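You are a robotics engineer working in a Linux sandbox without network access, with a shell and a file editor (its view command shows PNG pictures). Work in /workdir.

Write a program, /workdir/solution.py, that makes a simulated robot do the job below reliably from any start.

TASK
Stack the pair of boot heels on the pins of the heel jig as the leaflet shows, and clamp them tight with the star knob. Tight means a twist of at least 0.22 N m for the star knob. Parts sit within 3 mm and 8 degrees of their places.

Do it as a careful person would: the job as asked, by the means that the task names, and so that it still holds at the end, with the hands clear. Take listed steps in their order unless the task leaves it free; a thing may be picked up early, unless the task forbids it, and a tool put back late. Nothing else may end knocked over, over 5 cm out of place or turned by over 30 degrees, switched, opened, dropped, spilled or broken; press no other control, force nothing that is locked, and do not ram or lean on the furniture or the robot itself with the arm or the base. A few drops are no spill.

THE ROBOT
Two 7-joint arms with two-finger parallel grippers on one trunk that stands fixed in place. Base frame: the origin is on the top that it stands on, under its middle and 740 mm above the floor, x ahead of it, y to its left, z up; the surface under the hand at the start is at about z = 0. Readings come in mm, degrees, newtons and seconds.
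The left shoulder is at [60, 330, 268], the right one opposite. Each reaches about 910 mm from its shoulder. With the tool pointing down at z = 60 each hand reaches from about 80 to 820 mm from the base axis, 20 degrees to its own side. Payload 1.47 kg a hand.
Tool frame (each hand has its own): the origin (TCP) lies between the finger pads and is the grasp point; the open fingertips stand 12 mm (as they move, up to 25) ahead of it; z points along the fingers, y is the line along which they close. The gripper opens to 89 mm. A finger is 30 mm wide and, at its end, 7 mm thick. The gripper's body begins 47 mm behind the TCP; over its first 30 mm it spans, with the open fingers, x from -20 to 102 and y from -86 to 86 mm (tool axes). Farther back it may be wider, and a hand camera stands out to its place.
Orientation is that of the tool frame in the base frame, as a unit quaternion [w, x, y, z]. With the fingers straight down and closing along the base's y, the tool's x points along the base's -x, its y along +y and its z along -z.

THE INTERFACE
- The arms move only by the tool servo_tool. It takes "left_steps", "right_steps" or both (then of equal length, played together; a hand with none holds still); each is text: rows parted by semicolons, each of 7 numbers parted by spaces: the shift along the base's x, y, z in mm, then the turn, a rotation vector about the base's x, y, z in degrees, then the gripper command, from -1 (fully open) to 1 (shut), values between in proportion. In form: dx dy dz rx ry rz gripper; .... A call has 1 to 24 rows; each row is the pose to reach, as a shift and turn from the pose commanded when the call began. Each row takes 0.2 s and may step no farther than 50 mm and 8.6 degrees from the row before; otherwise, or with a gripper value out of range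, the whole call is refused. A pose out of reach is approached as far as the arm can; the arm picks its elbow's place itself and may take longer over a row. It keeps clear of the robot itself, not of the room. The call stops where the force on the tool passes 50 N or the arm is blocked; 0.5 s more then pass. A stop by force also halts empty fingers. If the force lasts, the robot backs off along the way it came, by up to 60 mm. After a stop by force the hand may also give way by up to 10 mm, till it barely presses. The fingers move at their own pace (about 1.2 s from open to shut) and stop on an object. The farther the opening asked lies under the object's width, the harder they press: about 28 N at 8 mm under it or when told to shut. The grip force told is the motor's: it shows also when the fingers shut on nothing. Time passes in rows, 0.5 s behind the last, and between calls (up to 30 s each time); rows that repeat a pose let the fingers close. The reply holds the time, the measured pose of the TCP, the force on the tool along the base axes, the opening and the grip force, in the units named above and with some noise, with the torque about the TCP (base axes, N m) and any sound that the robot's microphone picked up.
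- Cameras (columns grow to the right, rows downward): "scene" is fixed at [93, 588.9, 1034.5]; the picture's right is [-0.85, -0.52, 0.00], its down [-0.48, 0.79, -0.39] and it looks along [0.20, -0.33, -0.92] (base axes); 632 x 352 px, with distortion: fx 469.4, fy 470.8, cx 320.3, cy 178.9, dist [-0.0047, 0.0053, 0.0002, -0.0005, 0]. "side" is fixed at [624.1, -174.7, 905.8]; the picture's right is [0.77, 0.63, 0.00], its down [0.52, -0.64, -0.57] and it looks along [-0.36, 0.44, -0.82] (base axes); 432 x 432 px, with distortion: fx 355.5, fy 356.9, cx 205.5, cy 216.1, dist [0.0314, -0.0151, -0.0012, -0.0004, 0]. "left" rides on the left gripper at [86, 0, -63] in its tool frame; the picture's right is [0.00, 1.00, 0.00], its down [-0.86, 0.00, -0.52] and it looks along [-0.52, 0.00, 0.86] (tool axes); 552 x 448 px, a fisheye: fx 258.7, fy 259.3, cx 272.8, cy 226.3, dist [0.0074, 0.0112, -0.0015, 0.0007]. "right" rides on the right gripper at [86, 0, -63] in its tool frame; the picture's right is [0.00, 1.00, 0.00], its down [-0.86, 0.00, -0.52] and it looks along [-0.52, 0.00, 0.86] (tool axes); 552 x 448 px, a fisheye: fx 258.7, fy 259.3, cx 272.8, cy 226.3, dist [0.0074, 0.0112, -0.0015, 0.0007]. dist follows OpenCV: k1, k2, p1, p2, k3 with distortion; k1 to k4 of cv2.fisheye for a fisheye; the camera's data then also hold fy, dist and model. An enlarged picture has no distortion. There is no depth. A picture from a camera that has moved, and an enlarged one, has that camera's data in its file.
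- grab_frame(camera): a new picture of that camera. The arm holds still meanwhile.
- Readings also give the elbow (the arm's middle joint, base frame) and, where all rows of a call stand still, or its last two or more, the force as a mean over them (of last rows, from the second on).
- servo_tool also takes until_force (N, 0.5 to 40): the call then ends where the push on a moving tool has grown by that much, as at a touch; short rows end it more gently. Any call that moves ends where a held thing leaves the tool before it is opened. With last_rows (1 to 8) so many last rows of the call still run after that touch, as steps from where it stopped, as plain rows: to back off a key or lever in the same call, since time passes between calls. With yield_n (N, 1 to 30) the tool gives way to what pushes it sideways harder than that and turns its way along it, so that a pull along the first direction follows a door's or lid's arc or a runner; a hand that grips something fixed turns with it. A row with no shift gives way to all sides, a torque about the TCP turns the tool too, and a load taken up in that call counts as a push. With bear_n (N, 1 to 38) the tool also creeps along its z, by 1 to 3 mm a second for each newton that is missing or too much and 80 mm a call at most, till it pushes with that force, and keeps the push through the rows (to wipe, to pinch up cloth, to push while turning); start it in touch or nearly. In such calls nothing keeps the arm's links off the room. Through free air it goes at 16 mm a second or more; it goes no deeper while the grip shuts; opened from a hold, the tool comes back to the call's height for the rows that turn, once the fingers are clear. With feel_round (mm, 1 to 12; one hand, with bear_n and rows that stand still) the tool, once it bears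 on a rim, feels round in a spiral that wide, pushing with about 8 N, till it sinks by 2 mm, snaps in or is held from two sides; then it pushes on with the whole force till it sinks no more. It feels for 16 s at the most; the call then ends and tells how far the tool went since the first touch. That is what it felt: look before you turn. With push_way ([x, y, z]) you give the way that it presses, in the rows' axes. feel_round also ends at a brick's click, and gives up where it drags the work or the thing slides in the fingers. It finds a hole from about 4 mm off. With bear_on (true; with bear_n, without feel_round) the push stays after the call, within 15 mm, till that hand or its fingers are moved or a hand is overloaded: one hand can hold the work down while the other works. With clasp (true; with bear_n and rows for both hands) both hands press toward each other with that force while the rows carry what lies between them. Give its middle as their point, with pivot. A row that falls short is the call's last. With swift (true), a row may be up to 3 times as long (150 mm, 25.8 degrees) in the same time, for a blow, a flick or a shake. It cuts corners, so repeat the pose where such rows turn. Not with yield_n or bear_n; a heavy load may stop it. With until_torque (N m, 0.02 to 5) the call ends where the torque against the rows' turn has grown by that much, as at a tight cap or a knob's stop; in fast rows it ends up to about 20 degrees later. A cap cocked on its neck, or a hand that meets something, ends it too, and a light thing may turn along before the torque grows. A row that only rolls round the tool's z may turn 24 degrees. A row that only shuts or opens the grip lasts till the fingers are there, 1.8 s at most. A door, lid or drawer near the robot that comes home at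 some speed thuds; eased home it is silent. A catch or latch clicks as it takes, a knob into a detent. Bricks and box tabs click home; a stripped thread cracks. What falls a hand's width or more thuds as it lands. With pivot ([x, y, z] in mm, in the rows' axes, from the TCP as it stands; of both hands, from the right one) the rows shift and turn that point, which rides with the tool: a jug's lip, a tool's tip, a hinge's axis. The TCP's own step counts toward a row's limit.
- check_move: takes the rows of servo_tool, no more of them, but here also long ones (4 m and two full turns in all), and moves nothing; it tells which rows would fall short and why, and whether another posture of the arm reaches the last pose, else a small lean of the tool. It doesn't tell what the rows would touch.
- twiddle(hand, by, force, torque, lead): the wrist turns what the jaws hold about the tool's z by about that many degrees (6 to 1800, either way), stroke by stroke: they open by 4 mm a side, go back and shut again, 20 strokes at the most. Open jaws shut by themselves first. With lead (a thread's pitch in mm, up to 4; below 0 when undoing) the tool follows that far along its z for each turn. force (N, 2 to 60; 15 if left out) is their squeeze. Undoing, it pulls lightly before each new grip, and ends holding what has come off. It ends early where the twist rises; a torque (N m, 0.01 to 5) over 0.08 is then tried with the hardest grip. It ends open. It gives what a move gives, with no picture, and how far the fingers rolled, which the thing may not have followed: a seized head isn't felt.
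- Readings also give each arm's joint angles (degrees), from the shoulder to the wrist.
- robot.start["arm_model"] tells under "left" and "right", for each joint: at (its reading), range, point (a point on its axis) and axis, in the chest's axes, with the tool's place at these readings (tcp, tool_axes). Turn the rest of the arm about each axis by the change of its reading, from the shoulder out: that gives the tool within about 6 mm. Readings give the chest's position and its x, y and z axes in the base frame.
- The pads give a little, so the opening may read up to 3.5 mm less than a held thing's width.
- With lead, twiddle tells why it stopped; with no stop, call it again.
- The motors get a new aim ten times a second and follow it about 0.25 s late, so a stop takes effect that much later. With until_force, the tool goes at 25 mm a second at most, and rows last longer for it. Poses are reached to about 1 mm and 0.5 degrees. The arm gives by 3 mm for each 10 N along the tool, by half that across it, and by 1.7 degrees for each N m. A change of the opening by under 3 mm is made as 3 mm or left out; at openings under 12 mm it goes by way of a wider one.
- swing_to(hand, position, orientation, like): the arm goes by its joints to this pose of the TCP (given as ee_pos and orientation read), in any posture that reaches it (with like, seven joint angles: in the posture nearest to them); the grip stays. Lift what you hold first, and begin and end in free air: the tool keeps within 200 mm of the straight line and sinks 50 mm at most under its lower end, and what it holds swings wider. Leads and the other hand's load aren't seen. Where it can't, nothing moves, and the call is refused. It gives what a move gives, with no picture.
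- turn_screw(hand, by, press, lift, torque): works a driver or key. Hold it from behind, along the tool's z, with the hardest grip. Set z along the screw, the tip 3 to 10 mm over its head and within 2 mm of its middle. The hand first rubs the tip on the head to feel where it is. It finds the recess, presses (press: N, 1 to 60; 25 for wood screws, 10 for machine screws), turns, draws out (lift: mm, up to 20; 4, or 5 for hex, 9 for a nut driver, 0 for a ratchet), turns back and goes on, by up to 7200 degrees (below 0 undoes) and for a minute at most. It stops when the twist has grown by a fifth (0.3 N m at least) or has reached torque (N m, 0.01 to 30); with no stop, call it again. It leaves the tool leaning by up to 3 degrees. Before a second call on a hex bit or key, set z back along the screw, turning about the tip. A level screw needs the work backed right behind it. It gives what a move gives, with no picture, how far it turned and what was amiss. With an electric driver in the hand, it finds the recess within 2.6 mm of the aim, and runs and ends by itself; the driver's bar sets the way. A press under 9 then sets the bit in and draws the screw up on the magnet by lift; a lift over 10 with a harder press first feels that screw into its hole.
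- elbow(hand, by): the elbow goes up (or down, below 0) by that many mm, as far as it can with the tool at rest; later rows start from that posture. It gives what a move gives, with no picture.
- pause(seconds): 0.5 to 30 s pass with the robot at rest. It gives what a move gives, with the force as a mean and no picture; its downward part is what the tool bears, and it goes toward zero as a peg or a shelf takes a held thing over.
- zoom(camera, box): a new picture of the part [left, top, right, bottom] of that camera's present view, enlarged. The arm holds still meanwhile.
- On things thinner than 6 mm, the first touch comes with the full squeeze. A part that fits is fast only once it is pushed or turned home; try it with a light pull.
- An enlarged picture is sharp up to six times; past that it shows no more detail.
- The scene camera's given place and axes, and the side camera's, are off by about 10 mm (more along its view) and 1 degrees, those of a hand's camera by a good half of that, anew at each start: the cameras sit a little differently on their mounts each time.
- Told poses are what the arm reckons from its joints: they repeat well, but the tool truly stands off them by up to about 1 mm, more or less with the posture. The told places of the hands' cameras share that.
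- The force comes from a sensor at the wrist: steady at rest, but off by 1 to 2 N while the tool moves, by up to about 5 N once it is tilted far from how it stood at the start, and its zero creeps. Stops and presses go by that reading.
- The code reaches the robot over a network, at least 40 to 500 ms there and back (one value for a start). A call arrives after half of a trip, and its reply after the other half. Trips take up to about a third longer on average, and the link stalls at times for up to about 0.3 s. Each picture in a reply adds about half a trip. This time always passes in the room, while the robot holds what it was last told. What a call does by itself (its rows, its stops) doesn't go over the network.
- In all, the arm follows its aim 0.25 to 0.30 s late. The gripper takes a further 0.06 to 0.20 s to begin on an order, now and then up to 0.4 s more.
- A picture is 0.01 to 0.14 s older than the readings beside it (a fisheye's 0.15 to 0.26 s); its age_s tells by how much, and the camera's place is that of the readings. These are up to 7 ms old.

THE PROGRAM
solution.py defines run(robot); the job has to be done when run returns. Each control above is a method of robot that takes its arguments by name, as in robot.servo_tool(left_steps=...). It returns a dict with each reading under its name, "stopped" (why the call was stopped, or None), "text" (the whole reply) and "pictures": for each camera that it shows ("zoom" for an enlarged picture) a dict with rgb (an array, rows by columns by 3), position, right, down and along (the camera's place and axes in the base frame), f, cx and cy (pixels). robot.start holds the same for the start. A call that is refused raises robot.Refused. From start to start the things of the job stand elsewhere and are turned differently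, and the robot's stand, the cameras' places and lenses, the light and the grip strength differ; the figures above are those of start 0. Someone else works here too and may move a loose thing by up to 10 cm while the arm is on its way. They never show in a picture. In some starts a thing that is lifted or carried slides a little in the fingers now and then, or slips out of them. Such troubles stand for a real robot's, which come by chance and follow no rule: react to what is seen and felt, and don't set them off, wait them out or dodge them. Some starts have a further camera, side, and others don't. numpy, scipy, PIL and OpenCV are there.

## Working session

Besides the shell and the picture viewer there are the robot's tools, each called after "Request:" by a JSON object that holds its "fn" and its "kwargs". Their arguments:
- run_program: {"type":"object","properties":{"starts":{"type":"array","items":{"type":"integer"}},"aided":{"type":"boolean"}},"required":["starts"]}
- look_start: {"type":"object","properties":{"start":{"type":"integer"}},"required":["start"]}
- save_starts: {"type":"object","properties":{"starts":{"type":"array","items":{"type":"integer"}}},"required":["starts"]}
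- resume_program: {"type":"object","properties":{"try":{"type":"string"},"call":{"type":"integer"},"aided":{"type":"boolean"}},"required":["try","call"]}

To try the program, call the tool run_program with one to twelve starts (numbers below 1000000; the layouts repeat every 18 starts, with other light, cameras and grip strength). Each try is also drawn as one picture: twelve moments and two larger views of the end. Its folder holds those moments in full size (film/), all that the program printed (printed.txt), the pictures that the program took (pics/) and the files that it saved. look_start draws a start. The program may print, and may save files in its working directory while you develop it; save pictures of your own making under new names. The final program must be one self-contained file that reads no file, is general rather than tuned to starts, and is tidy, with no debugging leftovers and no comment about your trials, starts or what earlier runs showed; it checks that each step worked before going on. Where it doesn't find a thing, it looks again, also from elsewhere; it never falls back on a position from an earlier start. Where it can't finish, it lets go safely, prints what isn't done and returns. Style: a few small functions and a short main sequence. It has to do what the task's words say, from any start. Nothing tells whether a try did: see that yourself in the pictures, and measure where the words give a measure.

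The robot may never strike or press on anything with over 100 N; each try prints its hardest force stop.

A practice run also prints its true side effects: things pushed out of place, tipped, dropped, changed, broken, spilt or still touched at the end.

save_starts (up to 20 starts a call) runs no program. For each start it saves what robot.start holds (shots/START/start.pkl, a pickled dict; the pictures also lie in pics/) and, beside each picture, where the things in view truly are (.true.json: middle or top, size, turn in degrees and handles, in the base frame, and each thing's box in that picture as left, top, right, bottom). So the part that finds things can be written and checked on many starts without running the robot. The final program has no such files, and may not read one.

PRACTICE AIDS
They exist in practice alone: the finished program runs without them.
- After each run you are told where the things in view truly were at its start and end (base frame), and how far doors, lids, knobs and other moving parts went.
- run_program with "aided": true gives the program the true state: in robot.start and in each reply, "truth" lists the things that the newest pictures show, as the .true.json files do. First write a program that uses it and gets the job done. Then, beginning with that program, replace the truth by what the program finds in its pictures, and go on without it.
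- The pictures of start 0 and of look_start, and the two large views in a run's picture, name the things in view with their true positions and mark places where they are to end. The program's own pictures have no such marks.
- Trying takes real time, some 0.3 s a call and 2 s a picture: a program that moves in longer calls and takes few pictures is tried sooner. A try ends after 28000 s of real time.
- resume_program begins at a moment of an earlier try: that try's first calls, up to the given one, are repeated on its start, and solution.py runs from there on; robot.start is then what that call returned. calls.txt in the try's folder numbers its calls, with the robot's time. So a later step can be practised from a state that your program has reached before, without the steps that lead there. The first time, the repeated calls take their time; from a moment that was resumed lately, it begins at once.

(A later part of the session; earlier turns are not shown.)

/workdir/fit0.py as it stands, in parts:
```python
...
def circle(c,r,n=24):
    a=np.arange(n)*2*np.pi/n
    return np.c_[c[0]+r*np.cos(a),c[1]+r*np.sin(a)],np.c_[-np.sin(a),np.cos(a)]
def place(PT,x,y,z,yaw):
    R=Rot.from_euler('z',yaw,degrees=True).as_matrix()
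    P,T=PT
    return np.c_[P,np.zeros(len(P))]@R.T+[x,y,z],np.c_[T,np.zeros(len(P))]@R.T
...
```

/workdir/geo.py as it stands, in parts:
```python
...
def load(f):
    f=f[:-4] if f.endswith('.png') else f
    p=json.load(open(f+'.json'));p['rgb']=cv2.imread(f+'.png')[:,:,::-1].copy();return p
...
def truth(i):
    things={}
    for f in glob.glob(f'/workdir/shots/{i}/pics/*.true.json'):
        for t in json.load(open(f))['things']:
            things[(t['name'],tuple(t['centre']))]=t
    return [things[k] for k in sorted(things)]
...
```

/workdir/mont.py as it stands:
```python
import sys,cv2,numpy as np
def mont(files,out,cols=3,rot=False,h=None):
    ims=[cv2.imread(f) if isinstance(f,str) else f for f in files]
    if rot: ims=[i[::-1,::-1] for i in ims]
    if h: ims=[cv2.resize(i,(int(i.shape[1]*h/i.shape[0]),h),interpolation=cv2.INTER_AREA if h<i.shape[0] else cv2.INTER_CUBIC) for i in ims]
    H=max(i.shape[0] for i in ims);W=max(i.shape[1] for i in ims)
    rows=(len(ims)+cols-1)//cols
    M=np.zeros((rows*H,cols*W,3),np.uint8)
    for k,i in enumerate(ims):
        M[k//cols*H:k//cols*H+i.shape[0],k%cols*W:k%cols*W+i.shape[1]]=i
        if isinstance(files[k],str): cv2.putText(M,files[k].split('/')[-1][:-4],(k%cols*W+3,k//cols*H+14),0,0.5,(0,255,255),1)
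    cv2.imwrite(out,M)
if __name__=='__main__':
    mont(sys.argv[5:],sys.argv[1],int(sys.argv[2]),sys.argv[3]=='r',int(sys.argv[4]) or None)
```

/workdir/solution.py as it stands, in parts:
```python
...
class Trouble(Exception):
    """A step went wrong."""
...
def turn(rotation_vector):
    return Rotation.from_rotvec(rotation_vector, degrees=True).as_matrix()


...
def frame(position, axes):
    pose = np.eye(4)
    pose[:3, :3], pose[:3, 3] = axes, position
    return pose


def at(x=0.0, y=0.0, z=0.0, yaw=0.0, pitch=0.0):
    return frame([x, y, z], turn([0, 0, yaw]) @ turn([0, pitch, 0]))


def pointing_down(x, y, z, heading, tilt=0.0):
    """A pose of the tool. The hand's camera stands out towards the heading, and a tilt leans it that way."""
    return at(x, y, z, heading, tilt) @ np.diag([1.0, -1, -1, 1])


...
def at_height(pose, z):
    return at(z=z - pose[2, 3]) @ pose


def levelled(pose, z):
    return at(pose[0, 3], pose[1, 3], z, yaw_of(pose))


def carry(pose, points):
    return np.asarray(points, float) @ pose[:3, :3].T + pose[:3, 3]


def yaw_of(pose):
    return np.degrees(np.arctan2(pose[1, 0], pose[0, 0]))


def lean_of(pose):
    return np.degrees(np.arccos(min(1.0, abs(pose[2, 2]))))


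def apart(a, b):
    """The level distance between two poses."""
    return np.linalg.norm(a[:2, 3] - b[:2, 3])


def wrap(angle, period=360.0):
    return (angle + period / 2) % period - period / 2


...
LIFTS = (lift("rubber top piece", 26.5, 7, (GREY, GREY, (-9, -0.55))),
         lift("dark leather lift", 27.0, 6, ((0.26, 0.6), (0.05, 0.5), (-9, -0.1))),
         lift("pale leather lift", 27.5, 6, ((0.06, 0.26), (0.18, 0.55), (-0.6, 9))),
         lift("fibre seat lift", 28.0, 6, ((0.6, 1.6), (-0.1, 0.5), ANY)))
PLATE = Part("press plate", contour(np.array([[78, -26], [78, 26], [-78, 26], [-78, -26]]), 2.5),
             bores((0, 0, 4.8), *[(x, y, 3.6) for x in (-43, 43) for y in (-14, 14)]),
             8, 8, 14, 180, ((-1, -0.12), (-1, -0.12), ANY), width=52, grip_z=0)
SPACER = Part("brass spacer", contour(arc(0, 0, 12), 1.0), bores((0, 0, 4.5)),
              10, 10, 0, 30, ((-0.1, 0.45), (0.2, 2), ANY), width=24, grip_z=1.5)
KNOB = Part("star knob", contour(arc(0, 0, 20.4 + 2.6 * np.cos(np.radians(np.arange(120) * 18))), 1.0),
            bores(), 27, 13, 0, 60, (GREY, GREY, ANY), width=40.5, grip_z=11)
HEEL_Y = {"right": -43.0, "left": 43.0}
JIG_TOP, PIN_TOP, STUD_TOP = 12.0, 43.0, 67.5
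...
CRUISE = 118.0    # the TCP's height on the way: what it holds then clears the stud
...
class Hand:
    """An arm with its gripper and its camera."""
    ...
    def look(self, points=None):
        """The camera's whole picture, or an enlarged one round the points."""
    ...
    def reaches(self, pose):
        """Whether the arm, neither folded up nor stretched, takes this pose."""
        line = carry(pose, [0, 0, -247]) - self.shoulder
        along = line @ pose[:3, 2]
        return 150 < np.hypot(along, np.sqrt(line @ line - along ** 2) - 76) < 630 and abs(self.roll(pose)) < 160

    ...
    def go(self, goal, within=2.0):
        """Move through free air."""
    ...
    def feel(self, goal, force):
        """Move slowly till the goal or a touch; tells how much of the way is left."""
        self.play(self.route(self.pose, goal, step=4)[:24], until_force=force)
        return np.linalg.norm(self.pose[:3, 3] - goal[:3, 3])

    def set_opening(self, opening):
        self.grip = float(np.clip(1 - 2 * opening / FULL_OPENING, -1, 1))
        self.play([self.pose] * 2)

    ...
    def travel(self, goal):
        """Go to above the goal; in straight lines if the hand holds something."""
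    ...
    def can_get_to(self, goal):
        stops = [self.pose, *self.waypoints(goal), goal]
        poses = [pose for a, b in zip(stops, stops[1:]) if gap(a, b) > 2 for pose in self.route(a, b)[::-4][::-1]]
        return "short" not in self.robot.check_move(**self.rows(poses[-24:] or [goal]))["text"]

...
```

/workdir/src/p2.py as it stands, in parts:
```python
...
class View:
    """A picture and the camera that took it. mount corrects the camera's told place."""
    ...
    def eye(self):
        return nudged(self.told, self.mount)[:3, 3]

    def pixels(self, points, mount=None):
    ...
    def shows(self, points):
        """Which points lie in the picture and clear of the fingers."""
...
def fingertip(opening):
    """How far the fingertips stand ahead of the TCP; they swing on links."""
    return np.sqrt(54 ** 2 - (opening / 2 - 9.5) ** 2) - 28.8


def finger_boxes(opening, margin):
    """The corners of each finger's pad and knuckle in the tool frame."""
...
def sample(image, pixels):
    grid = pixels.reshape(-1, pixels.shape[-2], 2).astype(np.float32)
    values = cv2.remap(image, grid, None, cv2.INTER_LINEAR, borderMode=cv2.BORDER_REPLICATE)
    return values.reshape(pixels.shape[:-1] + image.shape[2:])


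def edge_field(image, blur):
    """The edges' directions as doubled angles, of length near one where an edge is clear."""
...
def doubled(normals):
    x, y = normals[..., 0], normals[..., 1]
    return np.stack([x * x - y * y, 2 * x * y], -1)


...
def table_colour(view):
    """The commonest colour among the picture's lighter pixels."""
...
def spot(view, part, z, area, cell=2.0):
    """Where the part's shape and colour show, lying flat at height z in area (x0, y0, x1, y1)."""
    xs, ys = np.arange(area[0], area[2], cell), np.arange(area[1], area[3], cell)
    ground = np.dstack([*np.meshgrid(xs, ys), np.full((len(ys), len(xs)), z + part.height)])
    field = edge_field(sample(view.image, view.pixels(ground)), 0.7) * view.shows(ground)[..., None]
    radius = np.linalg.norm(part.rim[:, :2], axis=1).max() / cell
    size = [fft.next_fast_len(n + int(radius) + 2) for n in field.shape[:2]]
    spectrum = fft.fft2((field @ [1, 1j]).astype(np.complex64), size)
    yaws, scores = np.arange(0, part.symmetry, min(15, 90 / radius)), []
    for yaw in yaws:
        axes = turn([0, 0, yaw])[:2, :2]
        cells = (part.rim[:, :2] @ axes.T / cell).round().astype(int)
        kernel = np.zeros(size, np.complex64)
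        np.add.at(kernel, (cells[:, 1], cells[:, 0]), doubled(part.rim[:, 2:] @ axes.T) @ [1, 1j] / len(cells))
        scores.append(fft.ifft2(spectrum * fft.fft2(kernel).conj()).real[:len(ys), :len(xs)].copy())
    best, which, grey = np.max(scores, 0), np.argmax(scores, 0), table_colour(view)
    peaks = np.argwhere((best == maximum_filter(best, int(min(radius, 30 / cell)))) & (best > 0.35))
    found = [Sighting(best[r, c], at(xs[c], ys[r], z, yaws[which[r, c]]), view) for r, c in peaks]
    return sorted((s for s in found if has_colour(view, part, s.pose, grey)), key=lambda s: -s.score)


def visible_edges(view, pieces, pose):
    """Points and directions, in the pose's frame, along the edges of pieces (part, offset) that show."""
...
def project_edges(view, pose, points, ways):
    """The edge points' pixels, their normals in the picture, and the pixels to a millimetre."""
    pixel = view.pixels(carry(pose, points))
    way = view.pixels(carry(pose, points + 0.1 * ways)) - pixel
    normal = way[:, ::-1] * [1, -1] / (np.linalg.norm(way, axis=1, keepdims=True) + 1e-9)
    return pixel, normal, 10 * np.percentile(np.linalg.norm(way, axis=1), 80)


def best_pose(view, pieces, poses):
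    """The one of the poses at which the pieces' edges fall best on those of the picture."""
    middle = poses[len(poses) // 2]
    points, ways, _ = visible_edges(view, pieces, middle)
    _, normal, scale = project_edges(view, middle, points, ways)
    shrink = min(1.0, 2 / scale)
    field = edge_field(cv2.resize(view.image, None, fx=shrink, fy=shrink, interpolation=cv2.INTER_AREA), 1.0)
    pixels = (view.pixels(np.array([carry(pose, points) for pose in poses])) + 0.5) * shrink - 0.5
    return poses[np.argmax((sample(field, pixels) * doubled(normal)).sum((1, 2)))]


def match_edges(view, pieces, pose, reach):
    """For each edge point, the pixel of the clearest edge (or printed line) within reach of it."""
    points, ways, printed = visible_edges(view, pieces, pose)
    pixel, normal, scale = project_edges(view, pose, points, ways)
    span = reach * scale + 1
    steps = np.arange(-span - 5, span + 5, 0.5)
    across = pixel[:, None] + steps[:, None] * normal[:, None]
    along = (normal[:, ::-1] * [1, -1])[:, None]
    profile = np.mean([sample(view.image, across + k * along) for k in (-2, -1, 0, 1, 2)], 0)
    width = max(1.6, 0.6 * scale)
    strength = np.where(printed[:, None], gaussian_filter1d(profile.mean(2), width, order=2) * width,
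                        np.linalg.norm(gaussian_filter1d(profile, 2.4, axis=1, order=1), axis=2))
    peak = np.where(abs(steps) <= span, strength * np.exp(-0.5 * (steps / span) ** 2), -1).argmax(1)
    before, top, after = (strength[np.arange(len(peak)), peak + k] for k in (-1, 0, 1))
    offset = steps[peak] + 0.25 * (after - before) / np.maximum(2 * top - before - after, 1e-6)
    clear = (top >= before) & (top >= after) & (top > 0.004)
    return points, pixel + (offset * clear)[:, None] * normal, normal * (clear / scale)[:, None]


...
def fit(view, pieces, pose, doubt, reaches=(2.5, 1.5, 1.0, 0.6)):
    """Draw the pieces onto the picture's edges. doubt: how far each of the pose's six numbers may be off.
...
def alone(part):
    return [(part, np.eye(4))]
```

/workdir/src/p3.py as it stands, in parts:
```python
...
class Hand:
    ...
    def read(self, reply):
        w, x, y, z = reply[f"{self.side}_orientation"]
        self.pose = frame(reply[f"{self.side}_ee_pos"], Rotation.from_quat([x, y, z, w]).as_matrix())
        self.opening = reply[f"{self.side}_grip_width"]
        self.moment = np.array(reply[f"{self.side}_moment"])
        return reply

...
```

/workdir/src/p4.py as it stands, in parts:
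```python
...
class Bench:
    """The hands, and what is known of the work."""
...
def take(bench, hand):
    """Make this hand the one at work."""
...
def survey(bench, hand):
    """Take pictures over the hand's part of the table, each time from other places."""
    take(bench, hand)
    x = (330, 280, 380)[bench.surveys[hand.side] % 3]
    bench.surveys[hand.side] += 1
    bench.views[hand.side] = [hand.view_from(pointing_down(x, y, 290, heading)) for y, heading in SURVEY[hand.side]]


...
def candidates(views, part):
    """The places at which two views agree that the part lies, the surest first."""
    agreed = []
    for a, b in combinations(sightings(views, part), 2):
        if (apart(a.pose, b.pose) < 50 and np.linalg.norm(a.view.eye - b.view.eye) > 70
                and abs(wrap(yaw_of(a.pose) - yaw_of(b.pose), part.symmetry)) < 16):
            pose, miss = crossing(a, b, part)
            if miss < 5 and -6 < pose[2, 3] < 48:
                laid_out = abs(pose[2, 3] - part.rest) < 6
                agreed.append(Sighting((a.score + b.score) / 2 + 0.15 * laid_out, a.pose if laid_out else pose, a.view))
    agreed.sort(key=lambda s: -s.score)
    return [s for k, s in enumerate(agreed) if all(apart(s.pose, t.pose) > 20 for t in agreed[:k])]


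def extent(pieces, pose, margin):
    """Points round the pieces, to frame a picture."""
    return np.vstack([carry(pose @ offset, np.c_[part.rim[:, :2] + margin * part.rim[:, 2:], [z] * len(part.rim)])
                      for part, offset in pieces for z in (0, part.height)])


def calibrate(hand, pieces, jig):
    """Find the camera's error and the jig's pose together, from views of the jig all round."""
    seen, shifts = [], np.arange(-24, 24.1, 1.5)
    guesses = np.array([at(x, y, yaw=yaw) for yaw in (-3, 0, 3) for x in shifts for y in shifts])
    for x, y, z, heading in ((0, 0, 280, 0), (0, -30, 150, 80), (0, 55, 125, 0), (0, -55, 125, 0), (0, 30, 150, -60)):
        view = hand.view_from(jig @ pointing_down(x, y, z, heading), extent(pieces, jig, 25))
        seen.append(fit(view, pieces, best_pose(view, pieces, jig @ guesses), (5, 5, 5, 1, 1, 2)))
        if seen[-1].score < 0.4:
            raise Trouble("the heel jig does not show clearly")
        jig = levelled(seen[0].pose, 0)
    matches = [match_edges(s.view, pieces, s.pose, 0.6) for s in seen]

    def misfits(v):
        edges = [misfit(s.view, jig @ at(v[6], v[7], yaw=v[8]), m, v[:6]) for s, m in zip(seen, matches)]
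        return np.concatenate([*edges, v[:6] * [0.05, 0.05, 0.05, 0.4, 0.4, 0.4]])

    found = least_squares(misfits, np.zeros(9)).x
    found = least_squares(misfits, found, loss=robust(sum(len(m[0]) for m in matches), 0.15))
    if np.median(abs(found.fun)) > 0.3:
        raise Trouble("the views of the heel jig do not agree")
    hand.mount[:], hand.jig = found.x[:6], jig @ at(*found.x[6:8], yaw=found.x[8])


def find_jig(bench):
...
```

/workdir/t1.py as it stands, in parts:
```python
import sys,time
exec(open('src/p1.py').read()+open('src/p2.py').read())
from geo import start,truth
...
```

```bash
cd /workdir && cat > t5.py <<'EOF'
import sys,pickle,time,glob
exec(''.join(open(f'src/p{k}.py').read() for k in (1,2,3,4)))
from geo import truth
np.set_printoptions(precision=0,suppress=True,linewidth=200)
for d in sys.argv[1:]:
    L,H=pickle.load(open(d+'/log.pkl','rb'));T=truth(int(d.split('start')[1])%18)
    for use in (['right'],['right','left']):
        V=[View(lens,H[side][0],tool,op) for side,lens,tool,op in L if lens.get('model')=='fisheye' and side in use]
        if len(use)==2 and len(V)==5: continue
        out=[];t0=time.time()
        for part in (*LIFTS,PLATE,SPACER,KNOB):
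            o=[]
            for g in candidates(V,part)[:4]:
                e=min([np.linalg.norm(g.pose[:2,3]-t['centre'][:2]) for t in T if t['name']==part.name]+[999])
                o.append('%.2f%s'%(g.score,'/%d'%e if e<15 and g.pose[2,3]==part.rest else '!(%d,%d,%d)'%tuple(g.pose[:3,3])))
            out.append(part.name[:4]+' '+' '.join(o))
        print(d[-7:],len(V),' | '.join(out),'%.0fs'%(time.time()-t0))
EOF
python t5.py runs/012_start* runs/010_start14 runs/010_start5
```

```text
_start0 5 rubb 1.00/4 0.53!(54,-10,21) | dark 0.94/4 | pale 1.04/6 0.54!(304,-210,31) 0.54!(414,-337,-2) | fibr 0.98/2 | pres 0.85!(429,124,7) | bras 0.78!(313,-292,34) 0.74!(260,-338,17) 0.72!(258,-247,9) 0.69!(315,-203,34) | star  6s
_start0 8 rubb 1.00/4 0.98/2 0.53!(54,-10,21) | dark 0.95/4 0.94/4 | pale 1.04/6 1.01/2 0.54!(304,-210,31) 0.54!(414,-337,-2) | fibr 0.99/2 0.98/2 | pres 1.02/3 | bras 0.78!(313,-292,34) 0.74!(260,-338,17) 0.72!(258,-247,9) 0.69!(315,-203,34) | star 0.87/1 9s
_start1 5 rubb 1.03/1 | dark 0.90/0 | pale 1.04/1 0.51!(305,-228,9) 0.49!(267,-105,-3) 0.46!(422,-104,-1) | fibr 0.97/0 | pres  | bras 0.70!(315,-188,34) 0.70!(314,-100,34) 0.69!(260,-142,18) 0.68!(259,-230,17) | star 0.76/2 6s
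_start1 8 rubb 1.03/1 0.96/2 | dark 0.95/0 0.93/2 | pale 1.04/1 0.94/1 0.51!(305,-228,9) 0.49!(267,-105,-3) | fibr 0.97/0 0.94/2 | pres 0.99/1 | bras 0.94/0 0.70!(315,-188,34) 0.70!(314,-100,34) 0.69!(260,-142,18) | star 0.76/2 9s
start11 5 rubb 1.00/1 | dark 0.92/0 0.61!(357,305,29) | pale 1.02/1 0.63!(306,-315,21) 0.50!(268,-305,2) 0.38!(241,-67,39) | fibr 0.98/0 0.81!(445,297,29) | pres 1.02/1 | bras 0.95/5 0.78!(315,-301,43) 0.76!(315,-389,38) 0.74!(261,-347,15) | star 0.85/2 5s
start11 8 rubb 1.06/1 1.00/1 | dark 0.95/1 0.92/0 | pale 1.06/2 1.02/1 0.63!(306,-315,21) 0.50!(268,-305,2) | fibr 0.99/2 0.98/0 | pres 1.03/1 | bras 0.95/5 0.78!(315,-301,43) 0.76!(315,-389,38) 0.74!(261,-347,15) | star 0.85/2 9s
start12 5 rubb 1.05/2 1.03/0 | dark 0.93/3 0.75!(280,178,13) | pale 1.03/1 1.03/1 0.52!(303,-406,4) 0.48!(268,-406,4) | fibr 0.99/1 0.98/2 | pres 1.00/2 | bras 0.76!(314,-402,37) 0.72!(259,-446,15) 0.67!(313,-489,37) 0.57!(260,-531,18) | star 0.80/3 5s
start12 8 rubb 1.08/2 1.03/0 | dark 0.96/1 0.93/3 | pale 1.04/1 1.03/1 0.52!(303,-406,4) 0.48!(268,-406,4) | fibr 1.00/2 0.99/1 | pres 1.00/2 0.50!(420,57,-3) | bras 0.76!(314,-402,37) 0.72!(259,-446,15) 0.67!(313,-489,37) 0.57!(260,-531,18) | star 0.80/3 10s
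_start2 5 rubb 1.02/3 1.02/3 0.40!(32,7,-1) | dark 0.93/1 0.92/1 | pale 1.04/3 1.03/1 0.57!(265,-449,42) | fibr 1.01/1 0.97/2 | pres 0.98/1 | bras 0.90/6 0.65!(210,-495,11) 0.60!(288,154,0) 0.41!(205,123,11) | star 0.88/2 6s
_start7 5 rubb 1.01/2 | dark 0.92/1 0.86/3 | pale 0.99/3 0.50!(267,-304,-3) 0.48!(365,-378,0) 0.45!(422,-302,-3) | fibr 0.99/1 0.74/2 | pres 1.02/1 | bras 0.84!(256,-352,0) 0.77!(314,-282,0) 0.74!(314,-389,35) 0.69!(259,-432,22) | star 0.83/3 6s
_start7 8 rubb 1.03/1 1.01/2 | dark 0.95/1 0.92/1 | pale 1.04/0 0.99/3 0.50!(267,-304,-3) 0.48!(365,-378,0) | fibr 0.99/1 0.98/2 | pres 1.03/3 | bras 0.84!(256,-352,0) 0.77!(314,-282,0) 0.74!(314,-389,35) 0.69!(259,-432,22) | star 0.91/1 9s
_start9 5 rubb 1.01/1 0.86/1 0.38!(42,8,7) | dark 0.90/0 0.78!(317,226,11) | pale 1.02/0 0.84/1 0.65!(304,-410,21) 0.50!(268,-405,0) | fibr 0.98/2 0.84!(411,226,9) | pres 0.84!(416,83,7) | bras 0.74!(313,-400,35) 0.73!(259,-446,10) 0.67!(315,-492,28) 0.59!(362,229,0) | star 0.91/4 6s
_start9 8 rubb 1.04/1 1.01/1 0.38!(34,8,-2) | dark 0.96/1 0.90/0 | pale 1.04/1 1.02/0 0.65!(304,-410,21) 0.50!(268,-405,0) | fibr 1.00/4 0.98/2 | pres 0.95/4 | bras 0.92/6 0.74!(313,-400,35) 0.73!(259,-446,10) 0.67!(315,-492,28) | star 0.91/4 9s
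start14 5 rubb 1.03/1 0.98/3 | dark 0.95/0 0.93/1 | pale 1.01/0 0.99/2 | fibr 0.99/0 0.96/1 | pres 0.98/2 0.70!(366,-55,14) | bras 0.90/6 0.82!(204,-499,0) 0.57!(252,172,0) 0.41!(293,-335,9) | star 0.76/5 6s
_start5 5 rubb 1.00/1 | dark 0.92/2 0.84/1 | pale 1.04/2 0.52!(414,-435,-4) 0.52!(269,-304,6) | fibr 0.96/2 0.95/0 | pres 1.01/2 | bras 0.73!(313,-389,32) 0.73!(313,-300,36) 0.71!(259,-344,13) 0.43!(260,259,13) | star 0.87/1 5s
_start5 8 rubb 1.05/1 1.00/1 | dark 0.92/2 0.91/1 | pale 1.04/1 1.04/2 0.55!(244,343,21) 0.52!(414,-435,-4) | fibr 0.99/2 0.96/2 | pres 1.01/3 | bras 0.73!(313,-389,32) 0.73!(313,-300,36) 0.71!(259,-344,13) 0.61!(258,261,0) | star 0.87/1 9s
```

```bash
cd /workdir && cat > t6.py <<'EOF'
import sys,pickle,time,glob
exec(''.join(open(f'src/p{k}.py').read() for k in (1,2,3,4)))
from geo import truth
from mont import mont
np.set_printoptions(precision=2,suppress=True,linewidth=200)
hc=has_colour
def has_colour(*a): return True
ims=[]
for d in sys.argv[1:]:
    L,H=pickle.load(open(d+'/log.pkl','rb'));T=truth(int(d.split('start')[1])%18)
    c=[t['centre'] for t in T if t['name']==SPACER.name][0]
    V=[View(lens,H[side][0],tool,op) for side,lens,tool,op in L if lens.get('model')=='fisheye']
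    o=[];row=[]
    for v in V:
        if not v.shows(np.array([[c[0],c[1],10.]]))[0] or abs(v.eye[1]-c[1])>400: continue
        f=spot(v,SPACER,0,(c[0]-30,c[1]-30,c[0]+30,c[1]+30))
        g=table_colour(v)
        o.append('%.2f%s'%(f[0].score,'' if hc(v,SPACER,f[0].pose,g) else 'X') if f else '-')
        p=v.pixels(np.array([c[0],c[1],5.])).astype(int)
        im=cv2.getRectSubPix(v.lens['rgb'],(40,40),(float(p[0]),float(p[1])))
        row.append(cv2.resize(im[:,:,::-1],None,fx=3,fy=3,interpolation=cv2.INTER_CUBIC))
    print(d,c,o); ims+=(row+[np.zeros((120,120,3),np.uint8)]*6)[:6]
mont(ims,'v/a.png',12)
EOF
python t6.py runs/012_start* runs/010_start14 runs/010_start5
```

```text
runs/012_start0 [487.0, -88.0, 5.0] ['0.78', '0.87', '0.75']
runs/012_start1 [224.0, 394.0, 5.0] ['0.75', '0.90', '0.82', '0.82']
runs/012_start11 [126.0, 201.0, 5.0] ['0.78', '0.80', '0.77', '0.70', '0.77']
runs/012_start12 [535.0, -247.0, 5.0] ['0.83', '0.86', '0.79']
runs/012_start2 [116.0, -107.0, 5.0] ['0.76', '0.78', '0.70', '0.72']
runs/012_start7 [187.0, -22.0, 5.0] ['0.69', '0.84', '0.79', '0.80']
runs/012_start9 [90.0, 181.0, 5.0] ['0.77', '0.79', '0.71', '0.63', '0.77']
runs/010_start14 [92.0, -52.0, 5.0] ['0.79', '0.71', '0.74']
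runs/010_start5 [507.0, -156.0, 5.0] ['0.79', '0.88', '0.85', '0.63']
```

View /workdir/v/a.png

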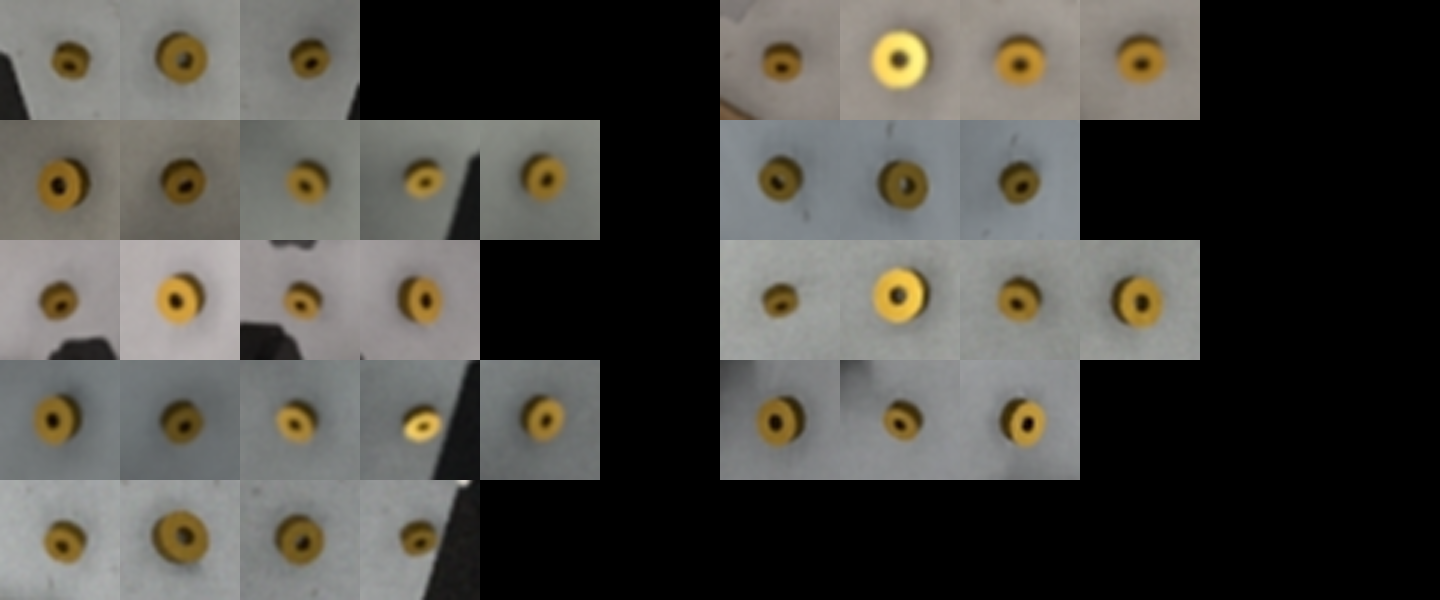

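```bash
cd /workdir && python - <<'EOF'
p=open('src/p2.py').read()
p=p.replace('''    for yaw in yaws:
        axes = turn([0, 0, yaw])[:2, :2]
        cells = (part.rim[:, :2] @ axes.T / cell).round().astype(int)
''','''    edges = np.vstack([part.rim, part.holes, part.holes]) if part is SPACER else part.rim
    for yaw in yaws:
        axes = turn([0, 0, yaw])[:2, :2]
        cells = (edges[:, :2] @ axes.T / cell).round().astype(int)
''').replace("doubled(part.rim[:, 2:] @ axes.T)","doubled(edges[:, 2:] @ axes.T)")
open('src/p2.py','w').write(p)
p=open('src/p4.py').read()
p=p.replace("miss < 5 and -6 < pose[2, 3] < 48","miss < 6 and -14 < pose[2, 3] < 48").replace("laid_out = abs(pose[2, 3] - part.rest) < 6","laid_out = -13 < pose[2, 3] - part.rest < 9")
open('src/p4.py','w').write(p)
EOF
python t5.py runs/012_start* runs/010_start14 runs/010_start5 | sed 's/rubb.*| pres/pres/'
```

```text
_start0 5 pres 1.00/1 | bras 0.86/1 0.66!(258,-339,0) 0.58!(314,-291,37) 0.58!(315,-203,44) | star 0.84/3 5s
_start0 8 pres 1.02/3 | bras 0.86/1 0.66!(258,-339,0) 0.58!(314,-291,37) 0.58!(315,-203,44) | star 0.90/1 8s
_start1 5 pres  | bras 0.68!(312,-156,0) 0.66!(258,-151,0) 0.58!(314,-188,42) 0.57!(314,-101,29) | star 0.76/2 5s
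_start1 8 pres 0.99/1 | bras 0.94/0 0.68!(312,-156,0) 0.66!(258,-151,0) 0.58!(314,-188,42) | star 0.76/2 8s
start11 5 pres 1.02/1 | bras 0.89/1 0.65!(258,-352,0) 0.59!(315,-389,43) 0.58!(314,-302,38) | star 0.85/2 5s
start11 8 pres 1.03/1 | bras 0.89/1 0.65!(258,-352,0) 0.59!(315,-389,43) 0.58!(314,-302,38) | star 0.85/2 8s
start12 5 pres 1.00/2 | bras 0.85/1 0.59!(315,-402,40) 0.56!(262,-445,25) 0.54!(314,-490,40) | star 0.80/3 5s
start12 8 pres 1.00/2 0.50!(420,57,-3) | bras 0.85/1 0.59!(315,-402,40) 0.56!(262,-445,25) 0.54!(314,-490,40) | star 0.80/3 8s
_start2 5 pres 0.98/1 | bras 0.89/1 0.50!(214,-491,28) | star 0.88/2 5s
_start7 5 pres 1.02/1 | bras 0.92/1 0.67!(258,-342,0) 0.57!(315,-300,38) 0.55!(314,-389,38) | star 0.83/3 5s
_start7 8 pres 1.03/3 | bras 0.92/1 0.67!(258,-342,0) 0.57!(315,-300,38) 0.55!(314,-389,38) | star 0.92/1 8s
_start9 5 pres 0.99/4 | bras 0.88/2 0.59!(314,-400,39) 0.57!(261,-445,21) 0.54!(314,-489,39) | star 0.91/4 5s
_start9 8 pres 0.99/4 0.59!(419,60,-8) | bras 0.89/1 0.59!(314,-400,39) 0.57!(261,-445,21) 0.54!(314,-489,39) | star 0.91/4 7s
start14 5 pres 0.98/2 0.70!(366,-55,14) | bras 0.89/1 0.50!(211,-493,25) 0.38!(125,94,16) | star 0.76/5 5s
_start5 5 pres 1.01/2 | bras 0.89/1 0.64!(256,-343,0) 0.56!(313,-389,36) 0.55!(313,-300,36) | star 0.87/1 5s
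_start5 8 pres 1.01/3 | bras 0.89/1 0.64!(256,-343,0) 0.56!(313,-389,36) 0.55!(313,-300,36) | star 0.87/1 8s
```

```bash
cd /workdir && python - <<'EOF'
p=open('src/p2.py').read()
a=p.index("def best_pose"); b=p.index("def match_edges")
p=p[:a]+'''def shifts(x, y, z=0.0, step=1.5, z_step=1.5):
    """A grid of poses, shifted by up to x, y and z either way."""
    grid = np.meshgrid(*(np.arange(-(r // s), r // s + 1) * s for r, s in ((x, step), (y, step), (z, z_step))))
    poses = np.tile(np.eye(4), (grid[0].size, 1, 1))
    poses[:, :3, 3] = np.reshape(grid, (3, -1)).T
    return poses


def best_pose(view, pieces, pose, trials):
    """Of the trials (poses near to pose), the one at which the pieces' edges fall best on the picture's."""
    points, ways, _ = visible_edges(view, pieces, pose)
    _, normal, scale = project_edges(view, pose, points, ways)
    shrink = min(1.0, 1.5 / scale)
    field = edge_field(cv2.resize(view.image, None, fx=shrink, fy=shrink, interpolation=cv2.INTER_AREA), 1.0)
    pixels = view.pixels(points[::2] @ trials[:, :3, :3].transpose(0, 2, 1) + trials[:, None, :3, 3])
    return trials[np.argmax((sample(field, (pixels + 0.5) * shrink - 0.5) * doubled(normal[::2])).sum((1, 2)))]


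'''+p[b:]
open('src/p2.py','w').write(p)
p=open('src/p4.py').read()
p=p.replace('''    seen, shifts = [], np.arange(-24, 24.1, 1.5)
    guesses = np.array([at(x, y, yaw=yaw) for yaw in (-3, 0, 3) for x in shifts for y in shifts])
''','''    seen, trials = [], np.vstack([shifts(24, 24) @ at(yaw=yaw) for yaw in (-3, 0, 3)])
''').replace("best_pose(view, pieces, jig @ guesses)","best_pose(view, pieces, jig, jig @ trials)")
p+='''

def find(bench, part, seat, rejected):
    """The part's likeliest place. A heel's layers come from the board on that heel's side."""
    taken = [bench.jig @ pose for other, pose in bench.placed if other is part]
    for attempt in range(6):
        sure = attempt < 2
        for seen in candidates(sum(bench.views.values(), []), part):
            own_side = (seen.pose[1, 3] - bench.jig[1, 3]) * seat[1, 3] >= 0 or seen.pose[2, 3] != part.rest
            if (seen.score > (0.72 if sure else 0.5) and (own_side or not sure)
                    and all(apart(seen.pose, pose) > 15 for pose in taken + rejected)):
                return seen
        if all(bench.views.values()):
            bench.views = {side: [] for side in bench.views}
        survey(bench, next(hand for hand in bench.hands if not bench.views[hand.side]))
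    raise Trouble(f"the {part.name} was not found")


def examine(hand, part, pose, reach):
    """The part's exact pose from an enlarged picture, if it lies within reach of this one."""
    view = hand.look(extent(alone(part), pose, reach + 4))
    trials = np.vstack([pose @ shifts(reach, reach, reach, z_step=6) @ at(yaw=yaw) for yaw in (-4, 0, 4)])
    seen = fit(view, alone(part), best_pose(view, alone(part), pose, trials), (3, 3, 4, 3, 3, 3))
    return seen if seen.score > 0.55 else None
'''
open('src/p4.py','w').write(p)
EOF
cat > src/p5.py <<'EOF'


# ---------------------------------------------------------------- choosing a grip

Plan = namedtuple("Plan", "cost hand hold seat")    # hold: the tool's pose in the part's frame


def holds(part, pose):
    """The ways to take the part: every heading that suits it, upright or tilted."""
    depth = part.grip_z if abs(pose[2, 3] - part.rest) < 3 else max(part.grip_z, 1.0)
    return [pointing_down(part.grip_x, 0, depth + 15 * np.sin(np.radians(tilt)), heading, tilt)
            @ at(z=-fingertip(part.width))
            for heading in np.arange(0, 360, min(part.symmetry, 180)) for tilt in (0, 6, 12, 17, 21)]


def clears_stud(tool, part):
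    """Whether the fingers, at this pose in the jig's frame, can let go without touching the stud."""
    stud = carry(np.linalg.inv(tool), [[0, 0, z] for z in np.linspace(JIG_TOP, STUD_TOP, 12)])
    boxes = np.array(finger_boxes(part.width + 6, margin=0))
    outside = np.maximum(boxes.min(1) - stud[:, None], stud[:, None] - boxes.max(1)).clip(0)
    return np.linalg.norm(outside, axis=-1).min() > 4.5


def crowding(seen, part, hold):
    """The share of the room beside the part, where the fingers go, that shows edges of other things."""
    view = seen.view
    edges = np.linalg.norm(edge_field(view.image, 1.0), axis=2)
    outline = view.pixels(extent(alone(part), seen.pose, 5))
    cv2.fillConvexPoly(edges, cv2.convexHull(outline.round().astype(np.int32)), 0)
    room = [[x, side * (part.width / 2 + y), 5] for x in range(-18, 19, 3) for y in range(0, 25, 3) for side in (-1, 1)]
    return (sample(edges, view.pixels(carry(seen.pose @ levelled(hold, 0), room))) > 0.5).mean()


def overhang(tool, part):
    """How far the hand reaches towards the leaflet, which leans back."""
    camera = [[108, y, -64] for y in (-25, 25)]
    points = carry(tool, np.vstack([*finger_boxes(part.width + 12, margin=0), camera]))
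    return (points[:, 0] - 0.55 * points[:, 2]).max()


def plans(bench, part, seen, seat, failed):
    """All the ways to bring the part to its seat, the best first."""
    found = []
    for hold in holds(part, seen.pose):
        tool = seen.pose @ hold
        seats = [seat @ at(yaw=yaw) for yaw in np.arange(0, 360, part.symmetry)]
        seats = [pose for pose in seats if clears_stud(pose @ hold, part)]
        cost = (lean_of(hold) * (1 if part in LIFTS else 3) + max(0, overhang(tool, part) - bench.jig[0, 3] - 150)
                + 100 * sum(abs(wrap(yaw_of(tool) - yaw_of(other), 180)) < 20 for other in failed))
        cost += 20 * (abs(yaw_of(hold)) > 90) if part in LIFTS else 200 * crowding(seen, part, hold)
        for hand in bench.hands:
            usable = [pose for pose in seats if hand.reaches(bench.jig @ pose @ hold)]
            if usable and hand.reaches(tool) and hand.reaches(at_height(tool, CRUISE)):
                best = min(usable, key=lambda pose: abs(hand.roll(bench.jig @ pose @ hold)))
                roll = abs(hand.roll(tool)) + abs(hand.roll(bench.jig @ best @ hold))
                found.append(Plan(cost + roll / 60 + 19 * (hand.side == "left"), hand, hold, best))
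    return sorted(found, key=lambda plan: plan.cost)


def choose(bench, part, seen, seat, failed):
    for plan in plans(bench, part, seen, seat, failed):
        take(bench, plan.hand)
        if plan.hand.can_get_to(seen.pose @ plan.hold):
            return plan
    raise Trouble(f"the {part.name} is out of reach")


# ---------------------------------------------------------------- taking and placing

def grasp(hand, part, pose, hold):
    """Close the fingers on the part and lift it; gives its pose in the tool's frame."""
    hand.go(at(z=part.height + 10 - hold[2, 3] + fingertip(part.width)) @ pose @ hold)
    seen = examine(hand, part, pose, 3)
    if seen is None:
        raise Trouble(f"the {part.name} has been moved")
    pose = seen.pose if lean_of(seen.pose) > 4 else levelled(seen.pose, seen.pose[2, 3])
    if abs(pose[2, 3] - part.rest) < 3:
        pose = fit(seen.view, alone(part), at_height(pose, part.rest), (3, 3, 0, 0, 0, 3)).pose
    tool = pose @ hold
    hand.go(at_height(tool, hand.pose[2, 3]), within=0.6)
    if hand.feel(tool, force=6) > 2:
        raise Trouble(f"something is in the way beside the {part.name}")
    hand.set_opening(0)
    if abs(hand.opening - part.width) > 4:
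        raise Trouble(f"the fingers missed the {part.name}")
    held = np.linalg.inv(hand.pose) @ pose
    held[1, 3] = 0
    return held


def look_in_hand(hand, part, held):
    """The part's pose in the tool's frame; it may have slid."""
    view, tips = hand.look(extent(alone(part), hand.pose @ held, 12)), at(z=fingertip(part.width) - 6)
    trials = np.vstack([hand.pose @ tips @ shifts(9, 0, 6) @ at(pitch=pitch) @ np.linalg.inv(tips) @ held
                        for pitch in range(-24, 25, 3)])
    seen = fit(view, alone(part), best_pose(view, alone(part), hand.pose @ held, trials), (3, 3, 3, 4, 4, 2))
    if seen.score < 0.5:
        raise Trouble(f"the {part.name} does not show between the fingers")
    return np.linalg.inv(hand.pose) @ seen.pose


def lowered(part, held, pose):
    """The tool's pose that sets the part down at pose, or as low as the fingertips allow."""
    tool = pose @ np.linalg.inv(held)
    tips = carry(tool, [[x, 0, fingertip(part.width)] for x in (-15, 15)])[:, 2].min()
    return at(z=max(0, pose[2, 3] + 0.6 - tips)) @ tool


def thread_on(hand, part, held, seat):
    """Lower the part over the pins or the stud, down to its seat."""
    seat = hand.jig @ seat
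    entry = PIN_TOP if part in LIFTS else STUD_TOP
    hand.travel(seat @ np.linalg.inv(held))
    for _ in range(4):
        hand.go(at_height(seat, entry + 12) @ np.linalg.inv(held))
        held = look_in_hand(hand, part, held)
        hand.go(at_height(seat, entry + 3) @ np.linalg.inv(held), within=0.3)
        if hand.feel(lowered(part, held, seat), force=8) < 2:
            return held
    raise Trouble(f"the {part.name} does not go down")


def let_go(hand, part):
    hand.set_opening(part.width + 6)
    hand.go(at_height(hand.pose, CRUISE))


def fetch(bench, part, seat):
    """Find the part and pick it up."""
    rejected, failed = [], []
    for _ in range(6):
        seen = find(bench, part, seat, rejected)
        plan = choose(bench, part, seen, seat, failed)
        hand = plan.hand
        hand.travel(seen.pose @ plan.hold)
        hand.set_opening(part.width + 12)
        close = examine(hand, part, seen.pose, 12)
        if close is None:
            rejected.append(seen.pose)
            bench.views[hand.side] = []
            continue
        pose = levelled(close.pose, close.pose[2, 3])
        hand.go(at_height(pose @ plan.hold, CRUISE))
        return plan, grasp(hand, part, pose, plan.hold)
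    raise Trouble(f"the {part.name} could not be picked up")


def stack(bench, part, seat):
    plan, held = fetch(bench, part, seat)
    thread_on(plan.hand, part, held, plan.seat)
    let_go(plan.hand, part)
    seen = examine(plan.hand, part, plan.hand.jig @ plan.seat, 3)
    bench.placed.append((part, plan.seat))


def run(robot):
    bench = Bench(robot)
    find_jig(bench)
    z = JIG_TOP
    for part in LIFTS:
        for y in HEEL_Y.values():
            stack(bench, part, at(0, y, z))
        z += part.height
    stack(bench, PLATE, at(0, 0, z, yaw=90))
    stack(bench, SPACER, at(0, 0, z + PLATE.height))
    plan, held = fetch(bench, KNOB, at(0, 0, z + PLATE.height + SPACER.height))
    plan.hand.travel(plan.hand.jig @ plan.seat @ np.linalg.inv(held))
    look_in_hand(plan.hand, KNOB, held)
EOF
cat > src/dbg.py <<'EOF'


# ---- debugging hooks
import pickle, traceback, io
np.set_printoptions(precision=2, suppress=True, linewidth=220)
_LOG, _OUT, _T = [], open('dbg.txt', 'w'), [0.0, 0]
def _p(*a):
    print('%3d %5.0f' % (_T[1], _T[0]), *a, file=_OUT, flush=True)
def _d(a, b):
    d = np.linalg.inv(a) @ b
    return np.r_[d[:3, 3], Rotation.from_matrix(d[:3, :3]).as_rotvec(degrees=True)]
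def _wrap(name, after):
    f = globals()[name]
    def g(*a, **k):
        try:
            r = f(*a, **k)
        except Trouble as t:
            _p('  !!', name, t); raise
        after(r, *a, **k); return r
    globals()[name] = g
def _fit(r, view, pieces, pose, doubt, **k):
    im = np.ascontiguousarray(view.lens['rgb'][:, :, ::-1]); pts = visible_edges(view, pieces, r.pose)[0]
    for q in view.pixels(carry(r.pose, pts)): cv2.circle(im, (int(q[0] * 4), int(q[1] * 4)), 3, (0, 255, 0), -1, cv2.LINE_AA, 2)
    cv2.putText(im, '%d %s %.2f' % (_T[1], pieces[0][0].name[:6], r.score), (4, 30), 0, 1, (0, 255, 255), 2)
    cv2.imwrite('fit_%03d.jpg' % _T[1], im)
    _LOG.append((_T[1], pieces[0][0].name, dict(view.lens, rgb=cv2.imencode('.png', view.lens['rgb'])[1]), view.mount.copy(), view.tool, view.opening, pose, r.pose, r.score))
    _T.append(r.score)
_wrap('fit', _fit)
_wrap('calibrate', lambda r, h, *a: _p('cal', h.side, h.mount, h.jig[:2, 3], round(yaw_of(h.jig), 2)))
_wrap('survey', lambda r, b, h: _p('survey', h.side))
_wrap('find', lambda r, b, part, *a: _p('FIND', part.name, '%.2f' % r.score, r.pose[:3, 3], round(yaw_of(r.pose))))
_wrap('choose', lambda r, b, part, seen, *a: _p('  plan', r.hand.side, 'cost %.0f' % r.cost, 'head', round(yaw_of(seen.pose @ r.hold)), 'tilt', round(lean_of(r.hold)), 'seat', round(yaw_of(r.seat @ r.hold))))
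_wrap('examine', lambda r, h, part, pose, reach: _p('  exam %.2f' % _T[-1], *((r.pose[:3, 3], _d(pose, r.pose)) if r else ['NONE'])))
_wrap('grasp', lambda r, h, *a: _p('  grasp w', h.opening))
_wrap('look_in_hand', lambda r, h, part, held: _p('  inhand %.2f' % _T[-1], _d(held, r), 'w', h.opening))
_feel, _read = Hand.feel, Hand.read
def _rd(self, reply):
    self.last = reply; _T[0] = reply['time_s']
    if reply['stopped']: _p('    stopped:', reply['stopped'][:150])
    for k in reply:
        if 'sound' in k or 'heard' in k: _p('    ', k, reply[k])
    return _read(self, reply)
def _fl(self, goal, *a, **k):
    r = _feel(self, goal, *a, **k); _p('  feel left', self.pose[:3, 3] - goal[:3, 3], 'F', np.array(self.last[self.side + '_ft_force'])); return r
Hand.read, Hand.feel = _rd, _fl
_run = run
class _Count:
    def __init__(s, r): s._r = r
    def __getattr__(s, n):
        f = getattr(s._r, n)
        if n in ('start', 'Refused'): return f
        def g(**k):
            _T[1] += 1
            try: return f(**k)
            except s._r.Refused as e:
                _p('    refused', n, str(e)[:200]); raise
        return g
def run(robot):
    try:
        _run(_Count(robot))
    except Exception:
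        _p(traceback.format_exc()); print(traceback.format_exc()[-300:])
    pickle.dump(_LOG, open('fits.pkl', 'wb'))
EOF
cat > mk.sh <<'EOF'
cd /workdir; cat src/p[1-9].py ${1:+src/$1.py} ${2:+src/$2.py} > solution.py && python -c "import ast;ast.parse(open('solution.py').read())"
EOF
sh mk.sh dbg
```

```text
(no output)
```

Request:
{"fn": "run_program", "kwargs": {"starts": [4]}}

```text
start 4: the program ran to its end; ended at 103 s after 64 calls; force stops 0; side effects: lift black1 is still touched; picture: runs/013_start4/film.png
truly, at the start (base frame, mm): rubber top piece middle [326.0, 260.0, 25.0], turned -101.0 degrees; rubber top piece middle [256.0, -321.0, 25.0], turned -96.0 degrees; dark leather lift middle [221.0, 182.0, 24.0], turned -95.0 degrees; dark leather lift middle [269.0, -230.0, 24.0], turned -99.0 degrees; pale leather lift middle [234.0, 273.0, 24.0], turned -98.0 degrees; pale leather lift middle [346.0, -335.0, 24.0], turned -99.0 degrees; fibre seat lift middle [312.0, 169.0, 24.0], turned -98.0 degrees; fibre seat lift middle [360.0, -244.0, 24.0], turned -102.0 degrees; press plate middle [387.0, -35.0, 18.0], turned -88.0 degrees; brass spacer middle [164.0, -178.0, 5.0], turned -57.0 degrees; star knob middle [117.0, 58.0, 14.0], turned 27.0 degrees; heel leaflet middle [549.0, -103.0, 133.0], turned -90.0 degrees; wooden block middle [387.0, -35.0, 7.0], turned -88.0 degrees; lift board middle [273.0, 221.0, 11.0], turned -98.0 degrees
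truly, at the end (base frame, mm): rubber top piece middle [326.0, 260.0, 25.0], turned -101.0 degrees; rubber top piece middle [274.0, -103.0, 47.0], turned -90.0 degrees; dark leather lift middle [221.0, 182.0, 24.0], turned -95.0 degrees; dark leather lift middle [269.0, -230.0, 24.0], turned -99.0 degrees; pale leather lift middle [234.0, 273.0, 24.0], turned -98.0 degrees; pale leather lift middle [346.0, -335.0, 24.0], turned -99.0 degrees; fibre seat lift middle [312.0, 169.0, 24.0], turned -98.0 degrees; fibre seat lift middle [360.0, -244.0, 24.0], turned -102.0 degrees; press plate middle [387.0, -35.0, 18.0], turned -88.0 degrees; brass spacer middle [164.0, -178.0, 5.0], turned -57.0 degrees; star knob middle [117.0, 58.0, 14.0], turned 27.0 degrees; wooden block middle [387.0, -35.0, 7.0], turned -88.0 degrees; lift board middle [307.0, -282.0, 11.0], turned -99.0 degrees; heel leaflet middle [549.0, -103.0, 133.0], turned -90.0 degrees; lift board middle [273.0, 221.0, 11.0], turned -98.0 degrees; hook punch middle [265.0, -452.0, 31.0], turned 90.0 degrees
^^^^
  File "solution.py", line 805, in stack
    thread_on(plan.hand, part, held, plan.seat)
    ~~~~~~~~~^^^^^^^^^^^^^^^^^^^^^^^^^^^^^^^^^^
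  File "solution.py", line 775, in thread_on
    raise Trouble(f"the {part.name} does not go down")
<run_path>.Trouble: the rubber top piece does not go down
```

```bash
cd /workdir; cat runs/013_start4/dbg.txt
```

```text
 11    24 survey right
 21    41 cal right [  3.88   4.35 -10.99   0.1    0.51  -0.21] [267.24 -59.34] -0.02
 21    41 FIND rubber top piece 1.04 [ 254.   -320.95   21.  ] -3
 22    41   plan right cost 7 head -3 tilt 6 seat 0
 25    49   exam 0.97 [ 253.79 -319.54   20.56] [-0.29  1.4  -0.44 -0.08 -0.1  -2.31]
 28    52   exam 0.96 [ 253.66 -319.35   20.51] [-0.15  0.18 -0.05 -0.11 -0.18 -0.02]
 33    61   feel left [ 0.61 -0.46 -0.46] F [-0.2 -0.2 -0.1]
 34    63   grasp w 50.4
 38    68   inhand 0.97 [-4.71  1.29 -2.97 -0.47  1.08  0.48] w 50.4
 43    76     stopped: stopped in row 4 (right hand): the force on the tool changed by as much as was asked; the commanded pose now lies on the row's line, as far along as t
 43    76   feel left [ 0.1  -0.18 27.69] F [-0.1 -0.9  1.2]
 45    78   inhand 0.97 [-0.69  0.28 -0.57  0.09  1.1   0.25] w 50.4
 50    85     stopped: stopped in row 4 (right hand): the force on the tool changed by as much as was asked; the commanded pose now lies on the row's line, as far along as t
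 50    85   feel left [ 0.3   0.2  27.53] F [-0.2  0.2 -0.4]
 52    87   inhand 0.94 [ 1.73 -0.04  1.46 -0.14  0.31 -0.08] w 50.4
 57    94     stopped: stopped in row 3 (right hand): the force on the tool changed by as much as was asked; the commanded pose now lies on the row's line, as far along as t
 57    94   feel left [ 0.15  0.28 28.31] F [-0.1 -0.8  0.7]
 59    96   inhand 0.95 [-1.37  0.08 -1.08  0.24  0.91  0.04] w 50.4
 64   103     stopped: stopped in row 4 (right hand): the force on the tool changed by as much as was asked; the commanded pose now lies on the row's line, as far along as t
 64   103   feel left [ 0.78  0.87 27.68] F [-0.2  0.2 -0.2]
 64   103 Traceback (most recent call last):
  File "solution.py", line 883, in run
    _run(_Count(robot))
    ~~~~^^^^^^^^^^^^^^^
  File "solution.py", line 817, in run
    stack(bench, part, at(0, y, z))
    ~~~~~^^^^^^^^^^^^^^^^^^^^^^^^^^
  File "solution.py", line 805, in stack
    thread_on(plan.hand, part, held, plan.seat)
    ~~~~~~~~~^^^^^^^^^^^^^^^^^^^^^^^^^^^^^^^^^^
  File "solution.py", line 775, in thread_on
    raise Trouble(f"the {part.name} does not go down")
<run_path>.Trouble: the rubber top piece does not go down
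```

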